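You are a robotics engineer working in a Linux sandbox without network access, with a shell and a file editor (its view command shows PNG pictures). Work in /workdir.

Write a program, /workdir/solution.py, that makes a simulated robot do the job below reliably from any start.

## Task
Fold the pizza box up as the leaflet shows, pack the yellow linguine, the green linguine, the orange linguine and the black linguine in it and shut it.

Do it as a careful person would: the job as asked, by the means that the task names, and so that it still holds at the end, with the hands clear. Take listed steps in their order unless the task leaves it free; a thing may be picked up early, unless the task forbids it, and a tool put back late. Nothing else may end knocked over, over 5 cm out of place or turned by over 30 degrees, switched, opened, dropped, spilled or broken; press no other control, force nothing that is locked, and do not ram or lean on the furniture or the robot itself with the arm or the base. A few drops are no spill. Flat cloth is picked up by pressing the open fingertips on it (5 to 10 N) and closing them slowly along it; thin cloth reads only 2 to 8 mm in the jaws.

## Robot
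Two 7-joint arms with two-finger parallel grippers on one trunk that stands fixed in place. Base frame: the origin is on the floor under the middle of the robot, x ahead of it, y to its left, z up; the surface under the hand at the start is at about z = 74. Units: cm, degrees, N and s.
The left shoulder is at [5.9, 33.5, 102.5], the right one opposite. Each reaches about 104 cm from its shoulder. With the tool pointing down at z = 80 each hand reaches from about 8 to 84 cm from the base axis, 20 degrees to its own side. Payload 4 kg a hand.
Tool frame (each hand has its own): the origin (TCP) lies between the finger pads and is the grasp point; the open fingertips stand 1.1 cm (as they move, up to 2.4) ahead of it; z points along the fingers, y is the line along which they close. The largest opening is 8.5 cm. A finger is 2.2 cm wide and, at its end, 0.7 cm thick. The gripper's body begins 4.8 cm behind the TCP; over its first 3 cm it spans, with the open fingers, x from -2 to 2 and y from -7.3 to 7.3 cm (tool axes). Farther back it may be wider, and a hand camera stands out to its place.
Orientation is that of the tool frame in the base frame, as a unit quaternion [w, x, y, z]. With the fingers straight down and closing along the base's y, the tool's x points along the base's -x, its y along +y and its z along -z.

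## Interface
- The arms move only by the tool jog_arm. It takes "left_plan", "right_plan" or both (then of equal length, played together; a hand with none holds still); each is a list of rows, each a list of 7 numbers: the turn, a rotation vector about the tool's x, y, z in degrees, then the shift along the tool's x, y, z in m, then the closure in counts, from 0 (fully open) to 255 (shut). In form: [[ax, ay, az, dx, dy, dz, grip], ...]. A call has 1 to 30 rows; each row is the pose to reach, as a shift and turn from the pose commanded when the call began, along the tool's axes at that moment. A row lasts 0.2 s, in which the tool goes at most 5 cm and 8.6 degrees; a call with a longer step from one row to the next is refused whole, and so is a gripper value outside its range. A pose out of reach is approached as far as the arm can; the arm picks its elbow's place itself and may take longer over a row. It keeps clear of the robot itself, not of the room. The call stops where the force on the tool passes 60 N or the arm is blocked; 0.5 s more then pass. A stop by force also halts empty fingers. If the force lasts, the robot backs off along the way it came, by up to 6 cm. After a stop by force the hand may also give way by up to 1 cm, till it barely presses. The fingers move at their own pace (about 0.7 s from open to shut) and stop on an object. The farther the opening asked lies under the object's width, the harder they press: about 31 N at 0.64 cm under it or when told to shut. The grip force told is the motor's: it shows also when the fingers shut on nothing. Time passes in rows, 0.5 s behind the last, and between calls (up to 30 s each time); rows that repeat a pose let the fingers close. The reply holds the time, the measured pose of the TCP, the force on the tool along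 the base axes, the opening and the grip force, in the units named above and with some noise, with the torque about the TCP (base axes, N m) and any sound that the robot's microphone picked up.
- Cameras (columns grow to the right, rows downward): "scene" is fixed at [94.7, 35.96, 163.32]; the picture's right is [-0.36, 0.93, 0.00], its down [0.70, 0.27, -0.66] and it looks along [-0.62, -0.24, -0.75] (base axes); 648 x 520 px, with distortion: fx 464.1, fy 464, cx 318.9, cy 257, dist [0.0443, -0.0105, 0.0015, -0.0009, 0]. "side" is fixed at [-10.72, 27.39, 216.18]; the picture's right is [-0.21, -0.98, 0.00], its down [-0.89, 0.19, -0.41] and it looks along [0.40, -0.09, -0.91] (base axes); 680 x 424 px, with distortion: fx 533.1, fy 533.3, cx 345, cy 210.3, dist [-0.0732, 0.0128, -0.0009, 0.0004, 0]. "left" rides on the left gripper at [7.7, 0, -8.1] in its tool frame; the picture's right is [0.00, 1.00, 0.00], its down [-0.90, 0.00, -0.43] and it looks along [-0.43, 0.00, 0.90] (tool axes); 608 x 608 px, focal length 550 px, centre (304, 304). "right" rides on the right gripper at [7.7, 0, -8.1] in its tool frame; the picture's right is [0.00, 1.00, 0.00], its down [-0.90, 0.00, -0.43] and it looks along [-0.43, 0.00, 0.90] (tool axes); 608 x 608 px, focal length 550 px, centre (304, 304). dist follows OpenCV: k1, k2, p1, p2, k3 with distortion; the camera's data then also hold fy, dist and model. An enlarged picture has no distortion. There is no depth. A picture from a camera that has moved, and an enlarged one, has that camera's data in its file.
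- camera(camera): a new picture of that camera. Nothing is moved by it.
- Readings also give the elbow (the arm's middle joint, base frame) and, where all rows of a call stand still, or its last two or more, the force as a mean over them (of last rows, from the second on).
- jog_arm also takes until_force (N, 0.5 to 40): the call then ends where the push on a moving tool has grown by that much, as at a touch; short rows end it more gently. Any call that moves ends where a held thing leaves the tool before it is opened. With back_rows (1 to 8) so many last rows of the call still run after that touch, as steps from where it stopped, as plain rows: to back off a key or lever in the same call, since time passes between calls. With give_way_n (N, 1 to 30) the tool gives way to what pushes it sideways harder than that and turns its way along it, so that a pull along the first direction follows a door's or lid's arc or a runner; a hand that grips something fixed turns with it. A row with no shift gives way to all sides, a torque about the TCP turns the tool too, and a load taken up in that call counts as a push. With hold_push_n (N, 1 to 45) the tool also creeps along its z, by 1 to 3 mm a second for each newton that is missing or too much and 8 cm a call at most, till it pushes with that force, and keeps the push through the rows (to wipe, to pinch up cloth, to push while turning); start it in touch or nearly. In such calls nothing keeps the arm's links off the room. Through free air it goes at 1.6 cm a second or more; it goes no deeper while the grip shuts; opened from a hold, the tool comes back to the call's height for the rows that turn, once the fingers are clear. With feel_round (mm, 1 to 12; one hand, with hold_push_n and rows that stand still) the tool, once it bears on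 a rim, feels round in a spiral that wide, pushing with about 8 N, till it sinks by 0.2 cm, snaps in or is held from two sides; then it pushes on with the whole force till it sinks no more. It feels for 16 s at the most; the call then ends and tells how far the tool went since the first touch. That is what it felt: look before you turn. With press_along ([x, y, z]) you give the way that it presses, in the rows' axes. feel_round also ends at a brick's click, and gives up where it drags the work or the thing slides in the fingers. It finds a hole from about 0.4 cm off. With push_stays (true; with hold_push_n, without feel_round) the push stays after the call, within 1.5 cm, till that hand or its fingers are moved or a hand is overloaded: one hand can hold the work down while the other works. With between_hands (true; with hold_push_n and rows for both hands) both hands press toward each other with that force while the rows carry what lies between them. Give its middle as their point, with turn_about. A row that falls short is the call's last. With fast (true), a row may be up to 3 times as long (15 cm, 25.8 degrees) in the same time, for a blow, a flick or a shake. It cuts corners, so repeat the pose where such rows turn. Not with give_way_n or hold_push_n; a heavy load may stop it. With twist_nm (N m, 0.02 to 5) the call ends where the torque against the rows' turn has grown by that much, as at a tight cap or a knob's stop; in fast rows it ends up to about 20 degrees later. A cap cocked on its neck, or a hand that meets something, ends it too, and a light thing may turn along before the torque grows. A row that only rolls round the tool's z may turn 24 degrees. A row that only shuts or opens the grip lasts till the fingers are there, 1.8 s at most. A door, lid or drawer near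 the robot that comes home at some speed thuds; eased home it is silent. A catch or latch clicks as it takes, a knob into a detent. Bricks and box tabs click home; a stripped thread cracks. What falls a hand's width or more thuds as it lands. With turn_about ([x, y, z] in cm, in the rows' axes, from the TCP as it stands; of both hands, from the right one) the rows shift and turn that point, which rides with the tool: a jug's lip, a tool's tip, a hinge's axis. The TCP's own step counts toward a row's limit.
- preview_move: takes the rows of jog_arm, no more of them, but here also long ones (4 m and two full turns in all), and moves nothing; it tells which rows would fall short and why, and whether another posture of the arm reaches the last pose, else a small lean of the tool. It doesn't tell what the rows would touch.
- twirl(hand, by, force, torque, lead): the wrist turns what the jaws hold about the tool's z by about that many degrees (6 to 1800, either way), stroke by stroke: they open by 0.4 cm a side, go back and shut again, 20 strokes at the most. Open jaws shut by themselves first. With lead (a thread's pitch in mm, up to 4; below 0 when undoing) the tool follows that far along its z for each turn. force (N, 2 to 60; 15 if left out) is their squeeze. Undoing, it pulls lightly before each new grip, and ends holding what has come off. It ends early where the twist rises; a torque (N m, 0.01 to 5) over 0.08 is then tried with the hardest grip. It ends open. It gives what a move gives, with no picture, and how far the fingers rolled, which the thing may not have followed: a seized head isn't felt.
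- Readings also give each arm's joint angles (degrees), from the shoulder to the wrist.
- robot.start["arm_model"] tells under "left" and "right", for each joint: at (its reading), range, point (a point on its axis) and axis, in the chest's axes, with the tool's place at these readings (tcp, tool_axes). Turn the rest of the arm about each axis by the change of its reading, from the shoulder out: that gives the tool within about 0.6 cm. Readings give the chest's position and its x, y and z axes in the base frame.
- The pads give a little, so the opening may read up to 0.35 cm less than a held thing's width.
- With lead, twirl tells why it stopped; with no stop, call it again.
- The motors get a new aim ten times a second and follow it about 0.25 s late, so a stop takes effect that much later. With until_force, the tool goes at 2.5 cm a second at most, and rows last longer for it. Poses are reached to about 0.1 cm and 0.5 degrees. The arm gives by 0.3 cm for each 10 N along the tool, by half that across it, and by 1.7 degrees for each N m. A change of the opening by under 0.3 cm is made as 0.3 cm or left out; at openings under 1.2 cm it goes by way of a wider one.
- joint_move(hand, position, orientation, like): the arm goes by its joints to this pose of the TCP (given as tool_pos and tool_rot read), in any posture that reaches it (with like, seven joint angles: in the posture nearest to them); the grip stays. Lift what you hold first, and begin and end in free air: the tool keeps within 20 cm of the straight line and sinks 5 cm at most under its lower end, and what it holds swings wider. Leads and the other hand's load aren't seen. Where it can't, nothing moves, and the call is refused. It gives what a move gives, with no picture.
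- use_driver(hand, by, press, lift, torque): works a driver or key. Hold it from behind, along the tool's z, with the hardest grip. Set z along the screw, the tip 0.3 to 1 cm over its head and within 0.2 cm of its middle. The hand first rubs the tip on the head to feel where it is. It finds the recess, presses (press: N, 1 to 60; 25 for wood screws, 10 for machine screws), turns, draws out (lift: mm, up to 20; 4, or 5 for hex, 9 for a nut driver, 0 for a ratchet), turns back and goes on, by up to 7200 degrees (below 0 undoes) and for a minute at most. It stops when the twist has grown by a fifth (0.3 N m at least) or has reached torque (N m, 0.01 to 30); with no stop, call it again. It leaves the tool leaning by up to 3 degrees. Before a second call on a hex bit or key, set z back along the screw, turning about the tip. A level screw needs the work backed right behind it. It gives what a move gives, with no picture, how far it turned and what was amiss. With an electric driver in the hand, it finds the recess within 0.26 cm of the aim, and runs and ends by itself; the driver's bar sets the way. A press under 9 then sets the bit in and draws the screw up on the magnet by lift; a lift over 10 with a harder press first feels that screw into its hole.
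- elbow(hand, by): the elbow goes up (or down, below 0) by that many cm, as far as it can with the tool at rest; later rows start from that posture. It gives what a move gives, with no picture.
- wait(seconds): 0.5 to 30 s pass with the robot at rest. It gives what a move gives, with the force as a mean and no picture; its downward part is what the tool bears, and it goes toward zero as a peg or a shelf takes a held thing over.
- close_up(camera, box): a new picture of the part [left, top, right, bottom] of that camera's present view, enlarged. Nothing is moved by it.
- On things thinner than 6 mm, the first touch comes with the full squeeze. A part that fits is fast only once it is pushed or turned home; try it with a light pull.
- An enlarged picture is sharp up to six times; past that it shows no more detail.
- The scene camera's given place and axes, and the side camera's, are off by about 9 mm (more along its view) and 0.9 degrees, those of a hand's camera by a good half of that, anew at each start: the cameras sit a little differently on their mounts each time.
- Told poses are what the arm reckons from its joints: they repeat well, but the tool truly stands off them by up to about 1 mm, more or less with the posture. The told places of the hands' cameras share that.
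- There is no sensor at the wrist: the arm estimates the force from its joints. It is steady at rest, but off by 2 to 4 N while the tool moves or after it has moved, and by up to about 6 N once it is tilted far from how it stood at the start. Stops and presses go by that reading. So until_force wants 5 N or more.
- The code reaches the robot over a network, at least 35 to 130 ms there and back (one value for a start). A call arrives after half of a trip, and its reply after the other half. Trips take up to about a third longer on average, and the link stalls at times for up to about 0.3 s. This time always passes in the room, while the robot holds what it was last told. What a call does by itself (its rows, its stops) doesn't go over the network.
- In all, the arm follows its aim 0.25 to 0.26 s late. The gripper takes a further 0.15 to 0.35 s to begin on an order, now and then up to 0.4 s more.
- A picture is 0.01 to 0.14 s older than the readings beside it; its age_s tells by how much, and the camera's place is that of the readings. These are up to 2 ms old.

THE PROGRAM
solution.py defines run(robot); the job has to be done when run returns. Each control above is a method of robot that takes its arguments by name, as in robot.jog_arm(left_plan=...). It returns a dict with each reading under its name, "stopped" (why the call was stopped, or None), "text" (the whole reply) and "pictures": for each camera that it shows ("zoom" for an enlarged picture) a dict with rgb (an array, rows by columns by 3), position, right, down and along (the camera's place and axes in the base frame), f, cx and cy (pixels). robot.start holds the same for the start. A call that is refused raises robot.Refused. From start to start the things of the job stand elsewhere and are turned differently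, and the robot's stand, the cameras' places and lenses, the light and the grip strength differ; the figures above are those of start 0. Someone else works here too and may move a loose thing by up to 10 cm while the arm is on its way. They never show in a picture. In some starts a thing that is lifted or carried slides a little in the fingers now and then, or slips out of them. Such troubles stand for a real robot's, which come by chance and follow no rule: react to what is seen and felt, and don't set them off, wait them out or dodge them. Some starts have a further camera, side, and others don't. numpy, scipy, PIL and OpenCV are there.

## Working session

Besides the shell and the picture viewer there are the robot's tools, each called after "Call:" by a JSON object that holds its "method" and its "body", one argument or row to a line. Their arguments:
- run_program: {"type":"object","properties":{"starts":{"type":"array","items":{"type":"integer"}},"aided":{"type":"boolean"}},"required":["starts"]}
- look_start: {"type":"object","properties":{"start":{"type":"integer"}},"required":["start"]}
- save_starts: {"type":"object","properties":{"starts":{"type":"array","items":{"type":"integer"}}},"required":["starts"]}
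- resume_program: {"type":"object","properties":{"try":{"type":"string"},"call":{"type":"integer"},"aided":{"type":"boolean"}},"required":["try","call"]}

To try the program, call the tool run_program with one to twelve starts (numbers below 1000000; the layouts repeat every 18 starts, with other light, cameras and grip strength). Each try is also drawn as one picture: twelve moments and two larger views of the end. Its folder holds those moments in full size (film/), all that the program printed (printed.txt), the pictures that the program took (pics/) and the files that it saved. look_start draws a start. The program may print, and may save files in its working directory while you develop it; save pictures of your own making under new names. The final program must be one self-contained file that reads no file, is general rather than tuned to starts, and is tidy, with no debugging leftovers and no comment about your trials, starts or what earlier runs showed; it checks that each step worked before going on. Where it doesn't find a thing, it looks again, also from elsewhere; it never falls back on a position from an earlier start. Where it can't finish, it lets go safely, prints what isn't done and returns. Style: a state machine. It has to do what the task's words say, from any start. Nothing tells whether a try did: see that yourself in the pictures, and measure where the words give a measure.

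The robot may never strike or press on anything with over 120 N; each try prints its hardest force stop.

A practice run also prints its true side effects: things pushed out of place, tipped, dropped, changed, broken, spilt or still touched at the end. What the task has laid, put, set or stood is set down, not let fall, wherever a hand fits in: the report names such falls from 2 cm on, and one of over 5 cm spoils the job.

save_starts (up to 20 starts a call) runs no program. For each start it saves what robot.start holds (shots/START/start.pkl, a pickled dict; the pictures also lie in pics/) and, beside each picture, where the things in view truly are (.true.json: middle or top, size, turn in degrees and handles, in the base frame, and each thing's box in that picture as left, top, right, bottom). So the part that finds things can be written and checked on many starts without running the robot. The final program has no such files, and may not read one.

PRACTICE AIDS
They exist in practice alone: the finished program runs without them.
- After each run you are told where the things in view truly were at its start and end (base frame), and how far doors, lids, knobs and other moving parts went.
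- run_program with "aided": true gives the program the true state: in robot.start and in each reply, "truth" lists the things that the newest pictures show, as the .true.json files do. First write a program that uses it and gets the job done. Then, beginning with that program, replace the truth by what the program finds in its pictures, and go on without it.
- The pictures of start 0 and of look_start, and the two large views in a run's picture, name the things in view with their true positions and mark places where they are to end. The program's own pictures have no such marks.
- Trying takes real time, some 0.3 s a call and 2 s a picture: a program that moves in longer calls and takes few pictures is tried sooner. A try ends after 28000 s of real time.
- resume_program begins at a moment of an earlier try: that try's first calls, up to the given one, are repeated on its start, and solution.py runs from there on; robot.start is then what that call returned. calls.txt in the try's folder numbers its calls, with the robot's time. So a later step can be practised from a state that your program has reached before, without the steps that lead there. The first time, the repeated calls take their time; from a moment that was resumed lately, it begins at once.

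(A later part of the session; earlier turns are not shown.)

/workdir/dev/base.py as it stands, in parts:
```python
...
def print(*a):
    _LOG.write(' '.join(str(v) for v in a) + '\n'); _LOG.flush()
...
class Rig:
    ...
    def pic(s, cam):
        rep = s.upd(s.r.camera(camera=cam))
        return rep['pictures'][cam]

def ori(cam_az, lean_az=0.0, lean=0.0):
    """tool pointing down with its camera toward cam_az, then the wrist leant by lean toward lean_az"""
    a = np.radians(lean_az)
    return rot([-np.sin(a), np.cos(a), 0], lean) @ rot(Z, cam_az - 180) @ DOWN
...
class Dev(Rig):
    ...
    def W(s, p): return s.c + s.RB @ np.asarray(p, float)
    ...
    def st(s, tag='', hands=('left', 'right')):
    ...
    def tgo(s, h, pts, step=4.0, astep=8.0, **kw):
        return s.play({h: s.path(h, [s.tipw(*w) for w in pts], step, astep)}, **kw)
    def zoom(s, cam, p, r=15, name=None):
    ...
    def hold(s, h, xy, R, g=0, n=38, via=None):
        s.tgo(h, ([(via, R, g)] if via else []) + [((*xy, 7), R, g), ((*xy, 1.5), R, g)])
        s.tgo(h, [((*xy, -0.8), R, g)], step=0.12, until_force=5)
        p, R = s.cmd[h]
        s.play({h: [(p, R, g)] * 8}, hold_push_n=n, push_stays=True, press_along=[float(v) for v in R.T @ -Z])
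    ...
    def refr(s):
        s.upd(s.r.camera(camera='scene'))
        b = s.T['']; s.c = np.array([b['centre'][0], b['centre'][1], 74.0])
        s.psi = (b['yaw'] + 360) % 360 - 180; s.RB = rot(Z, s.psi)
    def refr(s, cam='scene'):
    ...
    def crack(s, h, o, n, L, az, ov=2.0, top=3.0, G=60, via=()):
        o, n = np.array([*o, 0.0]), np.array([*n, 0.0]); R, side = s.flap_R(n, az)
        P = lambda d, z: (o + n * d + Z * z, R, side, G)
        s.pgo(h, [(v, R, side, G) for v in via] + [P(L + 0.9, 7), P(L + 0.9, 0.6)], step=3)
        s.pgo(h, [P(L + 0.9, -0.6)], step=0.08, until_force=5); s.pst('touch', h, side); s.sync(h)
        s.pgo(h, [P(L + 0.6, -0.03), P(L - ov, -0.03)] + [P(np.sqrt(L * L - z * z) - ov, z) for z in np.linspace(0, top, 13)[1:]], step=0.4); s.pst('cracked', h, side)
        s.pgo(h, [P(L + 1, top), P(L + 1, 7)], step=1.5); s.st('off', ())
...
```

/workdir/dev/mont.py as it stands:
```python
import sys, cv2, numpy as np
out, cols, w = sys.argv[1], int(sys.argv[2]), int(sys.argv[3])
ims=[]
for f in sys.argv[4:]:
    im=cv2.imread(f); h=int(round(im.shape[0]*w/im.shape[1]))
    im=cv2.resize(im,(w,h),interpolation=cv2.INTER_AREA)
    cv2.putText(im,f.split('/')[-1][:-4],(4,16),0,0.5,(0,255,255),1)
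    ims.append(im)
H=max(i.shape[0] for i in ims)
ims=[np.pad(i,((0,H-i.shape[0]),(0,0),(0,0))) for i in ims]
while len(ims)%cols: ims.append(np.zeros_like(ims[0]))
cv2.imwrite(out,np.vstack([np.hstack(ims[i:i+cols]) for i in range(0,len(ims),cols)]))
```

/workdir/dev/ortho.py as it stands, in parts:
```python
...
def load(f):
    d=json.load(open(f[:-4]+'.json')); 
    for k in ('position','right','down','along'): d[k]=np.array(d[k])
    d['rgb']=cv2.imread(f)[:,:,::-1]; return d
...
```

View /workdir/m.jpg

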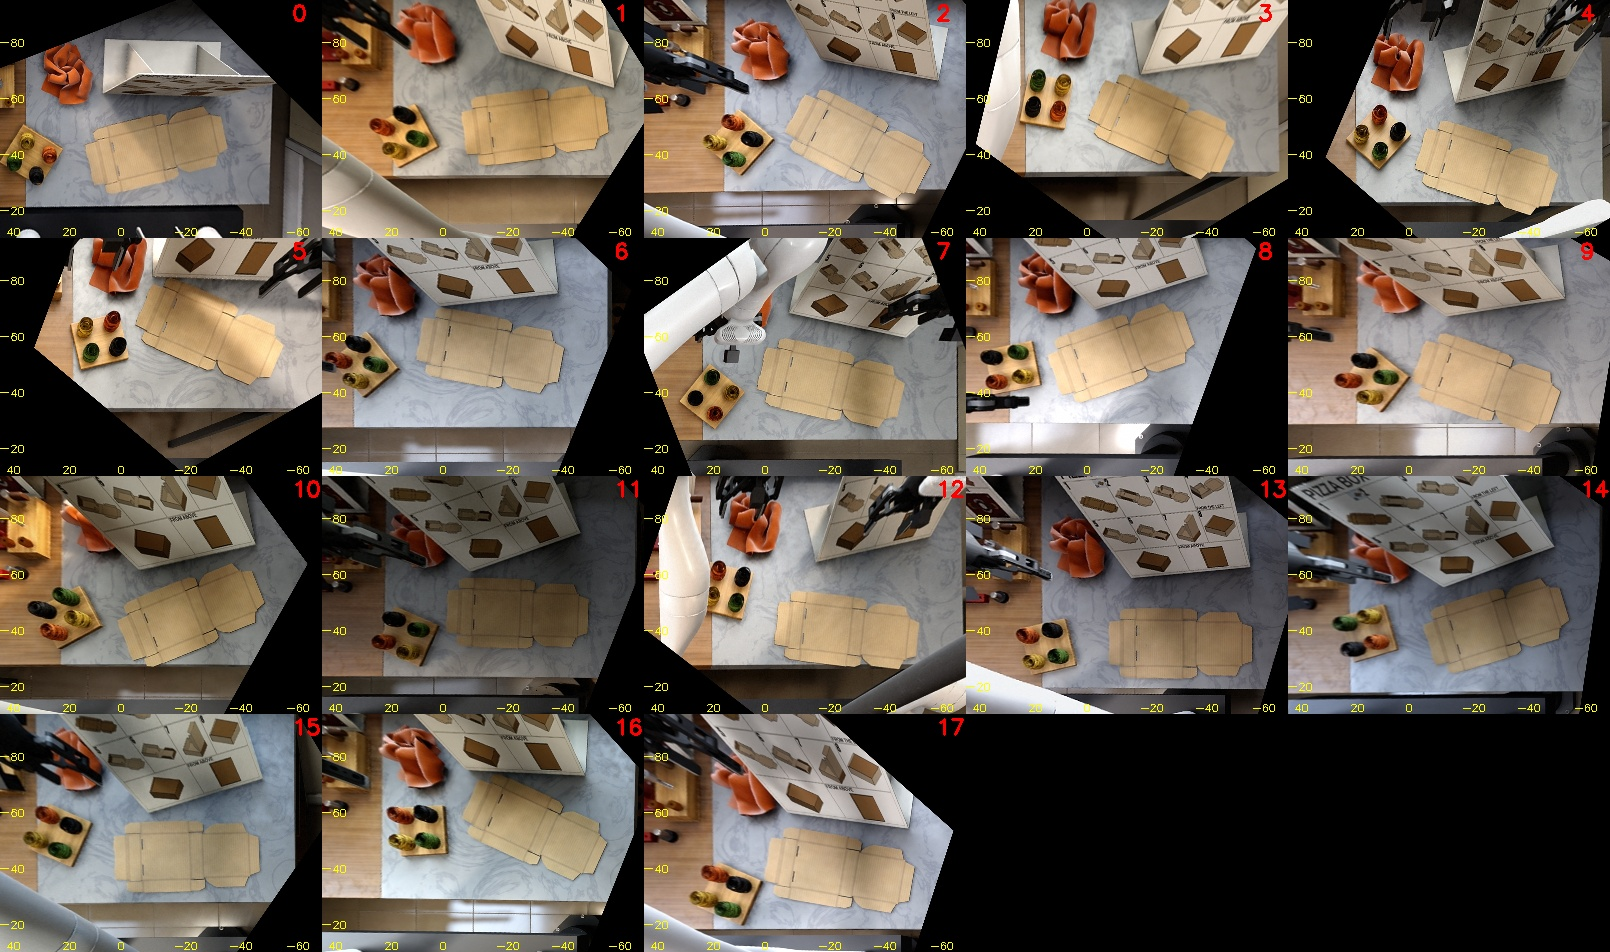

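```bash
cd /workdir && cat dev/base.py && echo ------- && cat dev/e1.py && echo ------ && cat dev/e2.py && cat dev/show.sh && ls runs
```

```text
import numpy as np, cv2, json, pickle
_LOG = open('log.txt', 'w')
def print(*a):
    _LOG.write(' '.join(str(v) for v in a) + '\n'); _LOG.flush()
from scipy.spatial.transform import Rotation as Rot, Slerp

def q2R(q):
    return Rot.from_quat([q[1], q[2], q[3], q[0]]).as_matrix()
def R2q(R):
    x, y, z, w = Rot.from_matrix(R).as_quat()
    return [float(w), float(x), float(y), float(z)]
def rot(axis, deg):
    a = np.asarray(axis, float)
    return Rot.from_rotvec(a / np.linalg.norm(a) * np.radians(deg)).as_matrix()
DOWN = np.diag([-1.0, 1.0, -1.0])
X, Y, Z = np.eye(3)

class Rig:
    def __init__(s, robot):
        s.r = robot
        s.last = dict(robot.start)
        s.cmd = {}
        s.grip = {}
        for h in ('left', 'right'):
            s.cmd[h] = s.pose(h)
            s.grip[h] = 0 if s.last[h + '_grip_width'] > 8.3 else int(np.clip(255 * (1 - s.last[h + '_grip_width'] / 8.5), 0, 255))
    def pose(s, h):
        return np.array(s.last[h + '_tool_pos'], float), q2R(s.last[h + '_tool_rot'])
    def force(s, h):
        return np.array(s.last[h + '_contact_force'], float)
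    def upd(s, rep):
        s.last.update(rep)
        return rep
    def rows(s, h, poses, grips):
        p0, R0 = s.cmd[h]
        out = []
        for (p, R), g in zip(poses, grips):
            rv = np.degrees(Rot.from_matrix(R0.T @ R).as_rotvec())
            d = R0.T @ (p - p0) / 100
            out.append([float(v) for v in rv] + [float(v) for v in d] + [int(g)])
        return out
    def play(s, plans, **kw):
        """plans: hand -> list of (p,R,g)"""
        n = max(len(v) for v in plans.values())
        plans = {h: v + [v[-1]] * (n - len(v)) for h, v in plans.items()}
        for i in range(0, n, 30):
            args = {}
            for h, v in plans.items():
                seg = v[i:i + 30]
                args[h + '_plan'] = s.rows(h, [(p, R) for p, R, g in seg], [g for p, R, g in seg])
            rep = s.upd(s.r.jog_arm(**args, **kw))
            for h, v in plans.items():
                p, R, g = v[i:i + 30][-1]
                s.cmd[h] = (np.array(p, float), R)
                s.grip[h] = g
            for ln in rep['text'].split('\n'):
                if not ln.startswith(('time', 'left_', 'right_', 'chest', 'left joints', 'right joints', 'stopped in', 'truth')) and ln.strip(): print('  TXT', ln[:200])
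            if rep['stopped']:
                print('STOP', rep['stopped'][:70])
                for h in plans:
                    s.cmd[h] = s.pose(h)
                break
        return rep
    def seg(s, a, b, step=4.0, astep=8.0):
        (p0, R0, g0), (p1, R1, g1) = a, b
        rv = Rot.from_matrix(R0.T @ R1).as_rotvec()
        n = max(1, int(np.ceil(np.linalg.norm(np.asarray(p1) - p0) / step - 1e-6)), int(np.ceil(np.degrees(np.linalg.norm(rv)) / astep - 1e-6)))
        return [(p0 + (np.asarray(p1) - p0) * t, R0 @ Rot.from_rotvec(rv * t).as_matrix(), g1) for t in np.arange(1, n + 1) / n]
    def path(s, h, pts, step=4.0, astep=8.0):
        cur = (*s.cmd[h], s.grip[h])
        out = []
        for w in pts:
            p = cur[0] if w[0] is None else np.asarray(w[0], float)
            R = cur[1] if len(w) < 2 or w[1] is None else w[1]
            g = cur[2] if len(w) < 3 or w[2] is None else w[2]
            out += s.seg(cur, (p, R, g), step, astep)
            cur = (p, R, g)
        return out
    def go(s, h, p=None, R=None, g=None, step=4.0, astep=8.0, **kw):
        return s.play({h: s.path(h, [(p, R, g)], step, astep)}, **kw)
    def pic(s, cam):
        rep = s.upd(s.r.camera(camera=cam))
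        return rep['pictures'][cam]

def ori(cam_az, lean_az=0.0, lean=0.0):
    """tool pointing down with its camera toward cam_az, then the wrist leant by lean toward lean_az"""
    a = np.radians(lean_az)
    return rot([-np.sin(a), np.cos(a), 0], lean) @ rot(Z, cam_az - 180) @ DOWN
TIP = 2.42
def tip_len(w):
    """fingertips ahead of the TCP at opening w"""
    return TIP - 6.657 * (1 - np.sqrt(1 - ((w / 2 - 0.62) / 6.657) ** 2)) * 1.22 + 0.03
def tip_tcp(R, tip, w=0.0):
    """TCP for closed fingers whose end face's middle is over tip[:2] and whose lowest corner is at tip[2]"""
    drop = 1.1 * abs(R[2, 0]) + (0.75 + w / 2) * abs(R[2, 1])
    return np.asarray(tip, float) + Z * drop - R[:, 2] * tip_len(w)
class Dev(Rig):
    def __init__(s, robot):
        super().__init__(robot)
        s.T = {}
        s.note()
        s.n = 0
    def note(s):
        for t in s.last.get('truth', []):
            if 'pizza box' in t['name']: s.T[t['name'][10:]] = t
    def upd(s, rep):
        super().upd(rep); s.note(); return rep
    def frame(s):
        b = s.T['']
        s.c = np.array([b['centre'][0], b['centre'][1], 74.0]); s.psi = (b['yaw'] + 360) % 360 - 180
        s.RB = rot(Z, s.psi)
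    def W(s, p): return s.c + s.RB @ np.asarray(p, float)
    def B(s, p): return s.RB.T @ (np.asarray(p, float) - s.c)
    def st(s, tag='', hands=('left', 'right')):
        ab = lambda n: ''.join(w[0] for w in n.split()).upper()
        seen = {t['name'][10:]: t for t in s.last.get('truth', []) if 'pizza box' in t['name']}
        o = f"{tag} t={s.last['time']:.0f} " + ' '.join(f"{ab(n)}={t['now']:.0f}" for n, t in sorted(seen.items()) if abs(t.get('now', 0)) > 0.5)
        if '' in seen: o += f" box={np.round(s.B(seen['']['centre']), 1).tolist()},{(seen['']['yaw'] + 360) % 360 - 180:.0f},{seen['']['tilt']}".replace(', ', ',')
        for h in hands:
            p, R = s.pose(h)
            o += f" |{h[0]} {np.round(s.B(p + R[:, 2] * tip_len(s.last[h + '_grip_width'])), 2).tolist()} F{np.round(s.RB.T @ s.force(h)).astype(int).tolist()}".replace(', ', ',')
        print(o)
    def tipw(s, tip, R, g=255):
        R = s.RB @ R
        return (tip_tcp(R, s.W(tip), 8.5 * (1 - g / 255)), R, g)
    def tgo(s, h, pts, step=4.0, astep=8.0, **kw):
        return s.play({h: s.path(h, [s.tipw(*w) for w in pts], step, astep)}, **kw)
    def zoom(s, cam, p, r=15, name=None):
        c = s.r.start['pictures'].get(cam) if cam in ('scene', 'side') else None
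        if c is None: c = s.pic(cam)
        d = np.asarray(p) - c['position']; z = d @ c['along']
        u, v = c['cx'] + c['f'] * (d @ c['right']) / z, c['cy'] + c['f'] * (d @ c['down']) / z
        k = c['f'] * r / z
        H, Wd = c['rgb'].shape[:2]
        box = [int(max(0, u - k)), int(max(0, v - k)), int(min(Wd, u + k)), int(min(H, v + k))]
        z = s.upd(s.r.close_up(camera=cam, box=box))['pictures']['zoom']
        s.n += 1
        cv2.imwrite(f'z{s.n:02d}_{name or cam}.png', z['rgb'][:, :, ::-1])
        return z
    def padw(s, pt, R, side, g=0):
        """pose that puts the inner tip edge of the finger on tool side `side` (+-1 in y) at box point pt"""
        R = s.RB @ R; w = 8.5 * (1 - g / 255)
        return (s.W(pt) - R @ np.array([0, side * w / 2, tip_len(w)]), R, g)
    def pgo(s, h, pts, step=4.0, astep=8.0, **kw):
        return s.play({h: s.path(h, [s.padw(*w) for w in pts], step, astep)}, **kw)
    def pst(s, tag, h, side):
        p, R = s.pose(h); w = s.last[h + '_grip_width']
        s.st(tag + ' pad' + str(np.round(s.B(p + R @ np.array([0, side * w / 2, tip_len(w)])), 2).tolist()).replace(' ', '') + f' w={w}', (h,))
    def sync(s, h):
        s.cmd[h] = s.pose(h)
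    def hold(s, h, xy, R, g=0, n=38, via=None):
        s.tgo(h, ([(via, R, g)] if via else []) + [((*xy, 7), R, g), ((*xy, 1.5), R, g)])
        s.tgo(h, [((*xy, -0.8), R, g)], step=0.12, until_force=5)
        p, R = s.cmd[h]
        s.play({h: [(p, R, g)] * 8}, hold_push_n=n, push_stays=True, press_along=[float(v) for v in R.T @ -Z])
    def unhold(s, h, up=8):
        p, R = s.pose(h); s.cmd[h] = (p, R)
        s.go(h, p + Z * 1.5, step=0.5); s.sync(h)
        s.go(h, p + Z * up); s.sync(h)
    def refr(s):
        s.upd(s.r.camera(camera='scene'))
        b = s.T['']; s.c = np.array([b['centre'][0], b['centre'][1], 74.0])
        s.psi = (b['yaw'] + 360) % 360 - 180; s.RB = rot(Z, s.psi)
    def refr(s, cam='scene'):
        s.upd(s.r.camera(camera=cam))
        seen = {t['name'][10:]: t for t in s.last['truth'] if 'pizza box' in t['name']}
        M = {'': (0, 0), 'front wall': (0, 8.65), 'back wall': (0, -8.62), 'left side': (8.15, 0.03), 'right side': (-8.15, 0.03)}
        if abs(seen.get('back wall', {'now': 9})['now']) < 1: M['lid'] = (0, -12.93)
        A = np.array([M[k] for k in M if k in seen]); Bp = np.array([seen[k]['pivot' if k else 'centre'][:2] for k in M if k in seen])
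        if len(A) >= 3:
            a, b = A - A.mean(0), Bp - Bp.mean(0)
            s.psi = np.degrees(np.arctan2((a[:, 0] * b[:, 1] - a[:, 1] * b[:, 0]).sum(), (a * b).sum()))
        else: s.psi = (seen['']['yaw'] + 360) % 360 - 180
        s.RB = rot(Z, s.psi); s.c = np.array([*(Bp.mean(0) - s.RB[:2, :2] @ A.mean(0)), 74.0])
    def flap_R(s, n, az, lean=6):
        R = ori(az, np.degrees(np.arctan2(n[1], n[0])), lean)
        return R, (1 if R[:, 1] @ n > 0 else -1)
    def crack(s, h, o, n, L, az, ov=2.0, top=3.0, G=60, via=()):
        o, n = np.array([*o, 0.0]), np.array([*n, 0.0]); R, side = s.flap_R(n, az)
        P = lambda d, z: (o + n * d + Z * z, R, side, G)
        s.pgo(h, [(v, R, side, G) for v in via] + [P(L + 0.9, 7), P(L + 0.9, 0.6)], step=3)
        s.pgo(h, [P(L + 0.9, -0.6)], step=0.08, until_force=5); s.pst('touch', h, side); s.sync(h)
        s.pgo(h, [P(L + 0.6, -0.03), P(L - ov, -0.03)] + [P(np.sqrt(L * L - z * z) - ov, z) for z in np.linspace(0, top, 13)[1:]], step=0.4); s.pst('cracked', h, side)
        s.pgo(h, [P(L + 1, top), P(L + 1, 7)], step=1.5); s.st('off', ())
    def bend(s, h, o, n, L, az, upto=140, G=125, via=(), start=12, r=None, wait=5):
        o, n = np.array([*o, 0.0]), np.array([*n, 0.0]); R, side = s.flap_R(n, az)
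        P = lambda d, z: (o + n * d + Z * z, R, side, G)
        r = r or L - 0.95
        def pt(th):
            a = np.radians(th)
            if th < 90: return P(L * np.cos(a) + 0.15 * np.sin(a) - 0.3, max(0.25, 0.15 + L * np.sin(a) - (L - r)))
            return P(r * np.cos(a) + 0.15 * np.sin(a) - 0.3, 0.15 + r * np.sin(a))
        s.pgo(h, [(v, R, side, G) for v in via] + [P(L + 0.6, 7), P(L + 0.6, 0.25)], step=3)
        s.pgo(h, [pt(t) for t in np.linspace(start, upto, 22)], step=1)
        s.upd(s.r.wait(seconds=wait)); s.pst('bent', h, side)
        s.pgo(h, [pt(t) for t in np.linspace(upto, 70, 8)] + [P(L * 0.34 + 0.8, 7)], step=1.5); s.st('off', ())
    def ear(s, h, sx, sy, az, via=(), upto=142, r=3.0, z=2.0):
        R = ori(az); wall = np.radians(80)
        up = np.array([sx * np.cos(wall), 0, np.sin(wall)]); inw = np.array([-sx * np.sin(wall), 0, np.cos(wall)]); along = np.array([0, sy, 0.0])
        o = np.array([sx * 8.15, sy * 8.33, 0.15]) + up * (z + 0.7)
        def pt(th, extra=0.0):
            a = np.radians(th); d = along * np.cos(a) + inw * np.sin(a); nrm = along * np.sin(a) - inw * np.cos(a)
            half = 1.1 * abs(R[:, 0] @ nrm) + 1.0 * abs(R[:, 1] @ nrm)
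            p = o + d * r + nrm * (0.15 + half + extra); p[2] = z
            return (p, R, 255)
        p0 = pt(0, 1.0)[0]
        s.tgo(h, [(v, R, 255) for v in via] + [((p0[0], p0[1], 8), R, 255), (p0, R, 255)], step=3)
        s.tgo(h, [pt(t) for t in np.linspace(0, upto, 20)], step=1.2)
        s.upd(s.r.wait(seconds=5)); s.st('ear', (h,))
        p1 = pt(75, 0.5)[0]
        s.tgo(h, [pt(t) for t in np.linspace(upto, 75, 7)] + [(p1, R, 255), ((p1[0], p1[1], 8), R, 255)], step=2); s.st('off', ())
-------
def run(robot):
    g = Dev(robot); g.refr()
    g.tgo('right', [((-10, -6, 14), ori(90), 60)])
    g.hold('left', (0, 1.5), ori(270, 90, 45), n=42, via=(0, 8, 14)); g.refr()
    g.crack('right', (-8.15, -3.5), (-1, 0), 4.25, 90); g.refr()
    g.crack('right', (8.15, -3.5), (1, 0), 4.25, 90, via=[(-12, -12, 8), (12, -12, 8)]); g.refr()
    g.unhold('left', 3)
    g.hold('left', (-1.5, 1.5), ori(270, 90, 45), g=125, n=35); g.refr()
    g.bend('right', (8.15, -4), (1, 0), 4.25, 90); g.refr()
    g.tgo('right', [((8, -12, 8), ori(90), 125), ((-8, -12, 8), ori(90), 125)])
    g.unhold('left', 3)
    g.hold('left', (1.5, 1.5), ori(270, 90, 45), g=125, n=35); g.refr()
    g.bend('right', (-8.15, -4), (-1, 0), 4.25, 90); g.refr()
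    g.zoom('scene', g.W((0, 0, 4)), 18)
    g.ear('right', -1, -1, 135); g.refr()
    g.ear('right', 1, -1, 45, via=[(-5, -14, 8)]); g.refr()
    g.zoom('scene', g.W((0, 0, 4)), 18)
    g.unhold('left', 8); g.tgo('left', [((-5, 16, 14), ori(225), 255)])
    g.hold('right', (0, -2), ori(90, 270, 35), g=60, n=30); g.refr()
    g.ear('left', -1, 1, 225); g.refr()
    g.ear('left', 1, 1, 315, via=[(-5, 14, 8)]); g.refr()
    g.zoom('scene', g.W((0, 0, 4)), 18); g.st('end')
------
def run(robot):
    g = Dev(robot); g.refr(); g.st('s'); h = 'left'
    def O(y, z, lean, w): return ((0, y, z), ori(360, 90, lean), -1, int(255 * (1 - w / 8.5)))
    def step(*w, **kw):
        r = g.pgo(h, list(w), step=0.5, astep=4, **kw); g.refr(); g.pst(str(np.round(w[-1][0][1:], 1)), h, -1)
    def jaw(w, n=6):
        p, Rl = g.cmd['left']
        g.play({'left': [(p, Rl, int(255 * (1 - w / 8.5)))] * n}); g.refr(); g.st(f'jaw{w} w={g.last["left_grip_width"]} f={g.last["left_finger_force"]}')
    jaw(1.3); g.sync(h)
    step(O(8.85, 2.0, 0, 1.3), O(8.85, 2.0, 0, 1.3))
    jaw(1.0)
    R = ori(180, 180, 30)
    g.tgo('right', [((-5, 4, 11), ori(180, 230, 25), 255), ((-5, 7.7, 9), R, 255), ((-5, 7.7, 5.8), R, 255)], step=3); g.st('over')
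    g.zoom('scene', g.W((4, 8, 2)), 4.5)
    for z in (4.4, 4.0, 3.6, 3.2):
        r = g.tgo('right', [((-5, 7.7, z), R, 255)] * 4, step=0.2); g.refr(); g.st(f'z{z}')
    g.zoom('scene', g.W((4, 8, 2)), 4.5)
    jaw(1.3); jaw(0); g.zoom('scene', g.W((4, 8, 2)), 4.5); jaw(1.3); jaw(1.0); jaw(0)
    g.zoom('scene', g.W((4, 8, 2)), 4.5)
    g.tgo('right', [((-6, 8.3, 6), R, 255), ((-6, 4, 11), ori(180, 230, 25), 255)], step=2)
    jaw(4)
    g.go('left', g.cmd[h][0] + Z * 8); g.refr(); g.st('up')
#!/bin/bash
cd /workdir; R=$(ls -d runs/* | tail -1); echo $R $(date +%H:%M); cat $R/log.txt; tail -5 $R/printed.txt; ls $R/z*.png >/dev/null 2>&1 && python3 dev/mont.py m.jpg ${1:-3} ${2:-480} $R/z*.png
002_start15
003_start15
004_start15
005_start15
006_start15
007_start15
008_start15
009_start15
010_start15
011_start15
012_start15
013_start15
014_start15
015_start15
016_start15
017_start15
018_start15
019_start15
020_start15
021_start15
022_start15
023_start15
024_start15
025_start15
026_start15
027_start15
028_start15
029_start15
030_start15
031_start15
032_start15
```

```bash
cd /workdir; ls start0/pics; cat runs/032_start15/calls.txt | tail -20
```

```text
000_left.json
000_left.png
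000_right.json
000_right.png
000_scene.json
000_scene.png
000_side.json
000_side.png
149 270.6 s close_up
150 272.9 s jog_arm
151 272.9 s camera
152 275.1 s jog_arm
153 275.2 s camera
154 275.3 s camera
155 275.5 s close_up
156 277.5 s jog_arm
157 277.6 s camera
158 279.4 s jog_arm
159 279.5 s camera
160 282.4 s jog_arm
161 282.5 s camera
162 282.6 s camera
163 282.8 s close_up
164 284.7 s jog_arm
165 286.9 s jog_arm
166 287.0 s camera
167 288.0 s jog_arm
168 288.1 s camera
```

View /workdir/start0/pics/000_scene.png

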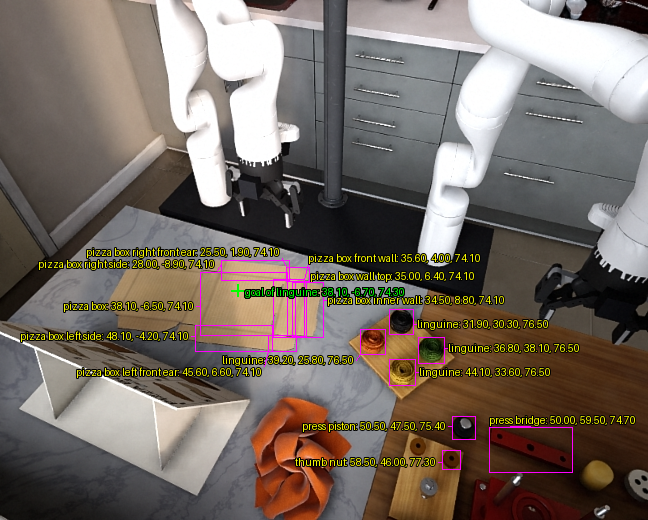

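```bash
cd /workdir && ls runs/032_start15 runs/032_start15/film; cat runs/032_start15/printed.txt | tail -30; ls *.png *.jpg 2>/dev/null; python3 -c "
import json
t=json.load(open('shots/15/pics/'+sorted(__import__('os').listdir('shots/15/pics'))[0])) if False else None
import glob
for f in glob.glob('shots/15/**/*scene*.true.json',recursive=True):
    d=json.load(open(f))
    for x in (d if isinstance(d,list) else d.get('things',d)): print(x)
"
```

```text
runs/032_start15:
calls.txt
film
film.png
log.txt
pics
printed.txt
solution.py
z01_scene.png
z02_scene.png
z03_scene.png
z04_scene.png

runs/032_start15/film:
00_251s.png
01_255s.png
02_259s.png
03_262s.png
04_267s.png
05_270s.png
06_273s.png
07_275s.png
08_279s.png
09_283s.png
10_287s.png
11_288s.png
m.jpg
m.png
m0.jpg
m1.jpg
m2.jpg
m2.png
m3.jpg
{'name': 'pizza box', 'centre': [44.5, -15.8, 74.1], 'size': [16.3, 17.3, 0.3], 'yaw': -179.0, 'tilt': 0, 'foot_top_z': [74.0, 74.3], 'box': [204, 248, 327, 346]}
{'name': 'linguine', 'centre': [49.5, 26.0, 76.5], 'size': [5.4, 5.3, 3.0], 'yaw': -114.0, 'tilt': 0, 'foot_top_z': [75.0, 78.0], 'box': [179, 154, 202, 176]}
{'name': 'pizza box inside', 'top': [44.6, -15.9, 74.3], 'size': [13.6, 13.6], 'yaw': -179.0}
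{'name': 'linguine', 'centre': [46.0, 18.2, 76.5], 'size': [5.4, 5.3, 3.0], 'yaw': -44.0, 'tilt': 0, 'foot_top_z': [75.0, 78.0], 'box': [179, 176, 203, 199]}
{'name': 'linguine', 'centre': [57.9, 22.2, 76.5], 'size': [5.4, 5.3, 3.0], 'yaw': 26.0, 'tilt': 0, 'foot_top_z': [75.0, 78.0], 'box': [219, 150, 242, 172]}
{'name': 'linguine', 'centre': [54.3, 14.4, 76.5], 'size': [5.4, 5.3, 3.0], 'yaw': 96.0, 'tilt': 0, 'foot_top_z': [75.0, 78.0], 'box': [220, 172, 245, 194]}
{'name': 'pizza box left side', 'centre': [54.9, -15.5, 74.1], 'moves': 'turns', 'axis': [0.02, -1.0, 0.0], 'pivot': [52.7, -15.6, 74.1], 'now': 0.0, 'shut_open': [90.0, 0.0], 'box': [277, 240, 344, 301]}
{'name': 'pizza box left back ear', 'centre': [55.1, -26.3, 74.1], 'handles': [[54.3, -28.1, 74.1]], 'moves': 'turns', 'axis': [-1.0, -0.02, 0.0], 'pivot': [55.1, -23.8, 74.1], 'now': 0.0, 'shut_open': [90.0, 0.0], 'box': [327, 290, 355, 317]}
{'name': 'pasta nest board', 'centre': [51.9, 20.2, 74.5], 'size': [16.0, 17.0, 1.0], 'yaw': 66.0, 'tilt': 0, 'foot_top_z': [74.0, 75.0], 'box': [175, 155, 252, 208]}
{'name': 'pizza box back wall', 'centre': [44.8, -26.6, 74.1], 'moves': 'turns', 'axis': [-1.0, -0.02, 0.0], 'pivot': [44.8, -24.4, 74.1], 'now': -0.0, 'shut_open': [90.0, 0.0], 'box': [251, 302, 342, 364]}
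{'name': 'pizza box left front ear', 'centre': [54.6, -4.5, 74.1], 'handles': [[53.6, -2.4, 74.1]], 'moves': 'turns', 'axis': [1.0, 0.02, 0.0], 'pivot': [54.7, -7.2, 74.1], 'now': -0.0, 'shut_open': [90.0, 0.0], 'box': [264, 228, 293, 248]}
{'name': 'pizza box front wall', 'centre': [44.3, -4.9, 74.1], 'moves': 'turns', 'axis': [1.0, 0.02, 0.0], 'pivot': [44.3, -7.1, 74.1], 'now': -0.0, 'shut_open': [90.0, 0.0], 'box': [193, 236, 276, 284]}
{'name': 'pizza box leaflet', 'centre': [75.2, -27.2, 87.3], 'size': [42.0, 19.3, 26.5], 'yaw': -73.0, 'tilt': 0, 'foot_top_z': [74.0, 100.5], 'box': [314, 95, 596, 349]}
{'name': 'pizza box wall top', 'centre': [44.2, -2.5, 74.1], 'moves': 'turns', 'axis': [1.0, 0.02, 0.0], 'pivot': [44.2, -2.8, 74.1], 'now': -0.0, 'shut_open': [90.0, 0.0], 'box': [194, 235, 263, 270]}
{'name': 'pizza box right side', 'centre': [34.2, -16.0, 74.1], 'moves': 'turns', 'axis': [-0.02, 1.0, 0.0], 'pivot': [36.4, -16.0, 74.1], 'now': 0.0, 'shut_open': [90.0, 0.0], 'box': [184, 285, 251, 357]}
{'name': 'pizza box inner wall', 'centre': [44.2, 0.0, 74.1], 'handles': [[44.1, 1.3, 74.1]], 'moves': 'turns', 'axis': [1.0, 0.02, 0.0], 'pivot': [44.2, -2.1, 74.1], 'now': 0.0, 'shut_open': [90.0, 0.0], 'box': [185, 224, 261, 268]}
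```

```bash
cd /workdir && python3 - <<'E'
import json,glob
seen={}
for f in glob.glob('shots/15/**/*.true.json',recursive=True):
    d=json.load(open(f))
    for x in (d if isinstance(d,list) else d.get('things',d)):
        if 'lid' in x['name'] or 'wing' in x['name'] or 'flap' in x['name']: seen[x['name']]=x
for f in glob.glob('shots/*/**/*.true.json',recursive=True):
    d=json.load(open(f))
    for x in (d if isinstance(d,list) else d.get('things',d)):
        if 'pizza' in x['name'] and x['name'] not in seen: seen[x['name']]=x
for k,v in seen.items(): print(k, v.get('shut_open'), v.get('handles'))
E
cat > dev/e2.py <<'E'
def run(robot):
    g = Dev(robot); g.refr(); g.st('s')
    g.tgo('right', [((-6, -10, 14), ori(150), 255), ((-10, -25, 14), ori(90), 60)])
    g.tgo('left', [((0, 4, 16), ori(300, 90, 20), 0)])
    g.hold('left', (0, -18.5), ori(270, 90, 45), n=42, via=(0, -10, 14)); g.refr(); g.st('held')
    g.zoom('scene', g.W((0, -20, 4)), 18)
    g.crack('right', (-7.7, -23.5), (-1, 0), 3.4, 90, ov=2.0, top=2.6); g.pic('right'); g.st('c1')
    g.crack('right', (7.7, -23.5), (1, 0), 3.4, 90, ov=2.0, top=2.6, via=[(-12, -32, 8), (12, -32, 8)]); g.pic('right'); g.st('c2')
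    g.zoom('scene', g.W((0, -20, 4)), 18)
E
cat dev/base.py dev/e2.py > solution.py
```

```text
pizza box None None
pizza box inside None None
pizza box right side [90.0, 0.0] None
pizza box right front ear [90.0, 0.0] [[48.2, -1.5, 74.1]]
pizza box right back ear [90.0, 0.0] [[37.7, -24.9, 74.1]]
pizza box front wall [90.0, 0.0] None
pizza box back wall [90.0, 0.0] None
pizza box wall top [90.0, 0.0] None
pizza box inner wall [90.0, 0.0] [[58.8, -1.9, 74.1]]
pizza box left side [90.0, 0.0] None
pizza box right lid wing [90.0, 0.0] [[44.2, -38.4, 74.1]]
pizza box lid [90.0, 0.0] None
pizza box left back ear [90.0, 0.0] [[66.2, -37.1, 74.1]]
pizza box leaflet None None
pizza box left front ear [90.0, 0.0] [[51.3, -6.6, 74.1]]
pizza box left lid wing [90.0, 0.0] [[46.2, -41.7, 74.1]]
```

Call:
{"method": "resume_program", "body": {
  "try": "032_start15",
  "call": 168,
  "aided": true
}}

```text
start 15: the program ran to its end; ended at 329 s after 19 calls; force stops 0; side effects: pizza box lid is still touched; picture: runs/033_start15/film.png
truly, at the start (base frame, cm): pizza box middle [44.5, -15.8, 74.1], turned -179.0 degrees; linguine middle [49.5, 26.0, 76.5], turned -114.0 degrees; pizza box inside top [44.6, -15.9, 74.3], turned -179.0 degrees; linguine middle [46.0, 18.2, 76.5], turned -44.0 degrees; linguine middle [57.9, 22.2, 76.5], turned 26.0 degrees; linguine middle [54.3, 14.4, 76.5], turned 96.0 degrees; pizza box left side middle [54.9, -15.5, 74.1], turned to 0.0 degrees (shut 90.0, open 0.0); pizza box left back ear middle [55.1, -26.3, 74.1], turned to 0.0 degrees (shut 90.0, open 0.0); pasta nest board middle [51.9, 20.2, 74.5], turned 66.0 degrees; pizza box back wall middle [44.8, -26.6, 74.1], turned to -0.0 degrees (shut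 90.0, open 0.0); pizza box left front ear middle [54.6, -4.5, 74.1], turned to -0.0 degrees (shut 90.0, open 0.0); pizza box front wall middle [44.3, -4.9, 74.1], turned to -0.0 degrees (shut 90.0, open 0.0); pizza box leaflet middle [75.2, -27.2, 87.3], turned -73.0 degrees; pizza box wall top middle [44.2, -2.5, 74.1], turned to -0.0 degrees (shut 90.0, open 0.0); pizza box right side middle [34.2, -16.0, 74.1], turned to 0.0 degrees (shut 90.0, open 0.0); pizza box inner wall middle [44.2, 0.0, 74.1], turned to 0.0 degrees (shut 90.0, open 0.0)
truly, at the end (base frame, cm): pizza box middle [45.8, -16.4, 74.2], turned -177.0 degrees; linguine middle [49.5, 26.0, 76.5], turned -114.0 degrees; pizza box inside top [45.8, -16.5, 74.3], turned -177.0 degrees; linguine middle [46.0, 18.2, 76.5], turned -44.0 degrees; linguine middle [57.9, 22.2, 76.5], turned 26.0 degrees; linguine middle [54.3, 14.4, 76.5], turned 96.0 degrees; pizza box lid middle [46.8, -37.5, 74.1], turned to 0.2 degrees (shut 90.0, open 0.0); pizza box back wall middle [46.3, -27.2, 74.1], turned to -0.2 degrees (shut 90.0, open 0.0); pizza box left lid wing middle [56.2, -37.3, 74.2], turned to 0.3 degrees (shut 90.0, open 0.0); pizza box right lid wing middle [37.6, -38.2, 74.8], turned to 21.8 degrees (shut 90.0, open 0.0); pizza box left back ear middle [52.0, -24.7, 76.3], turned to 81.9 degrees (shut 90.0, open 0.0); pizza box right back ear middle [40.4, -25.1, 76.3], turned to 86.1 degrees (shut 90.0, open 0.0); pizza box lid flap middle [47.3, -47.3, 74.1], turned to 0.2 degrees (shut 90.0, open 0.0); pizza box right side middle [37.6, -16.8, 76.3], turned to 88.7 degrees (shut 90.0, open 0.0); pizza box left side middle [53.9, -15.9, 76.3], turned to 88.7 degrees (shut 90.0, open 0.0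); pizza box leaflet middle [75.2, -27.2, 87.3], turned -73.0 degrees
truly, parts that move: pizza box left side turns from 90 (shut) to 0 (open) degrees: 0 at the start, 0 to 88.8 on the way, 88.7 at the end; pizza box left back ear turns from 90 (shut) to 0 (open) degrees: 0 at the start, 0 to 82.1 on the way, 81.9 at the end; pizza box back wall turns from 90 (shut) to 0 (open) degrees: -0 at the start, -1.1 to 0.1 on the way, -0.2 at the end; pizza box left front ear turns from 90 (shut) to 0 (open) degrees: -0 at the start, -0 to -0 on the way, -0 at the end; pizza box front wall turns from 90 (shut) to 0 (open) degrees: -0 at the start, -0 to 90.8 on the way, 89.4 at the end; pizza box wall top turns from 90 (shut) to 0 (open) degrees: -0 at the start, -0 to 82.7 on the way, 80.6 at the end; pizza box right side turns from 90 (shut) to 0 (open) degrees: 0 at the start, 0 to 88.8 on the way, 88.7 at the end; pizza box inner wall turns from 90 (shut) to 0 (open) degrees: 0 at the start, 0 to 123.8 on the way, 98.3 at the end
```

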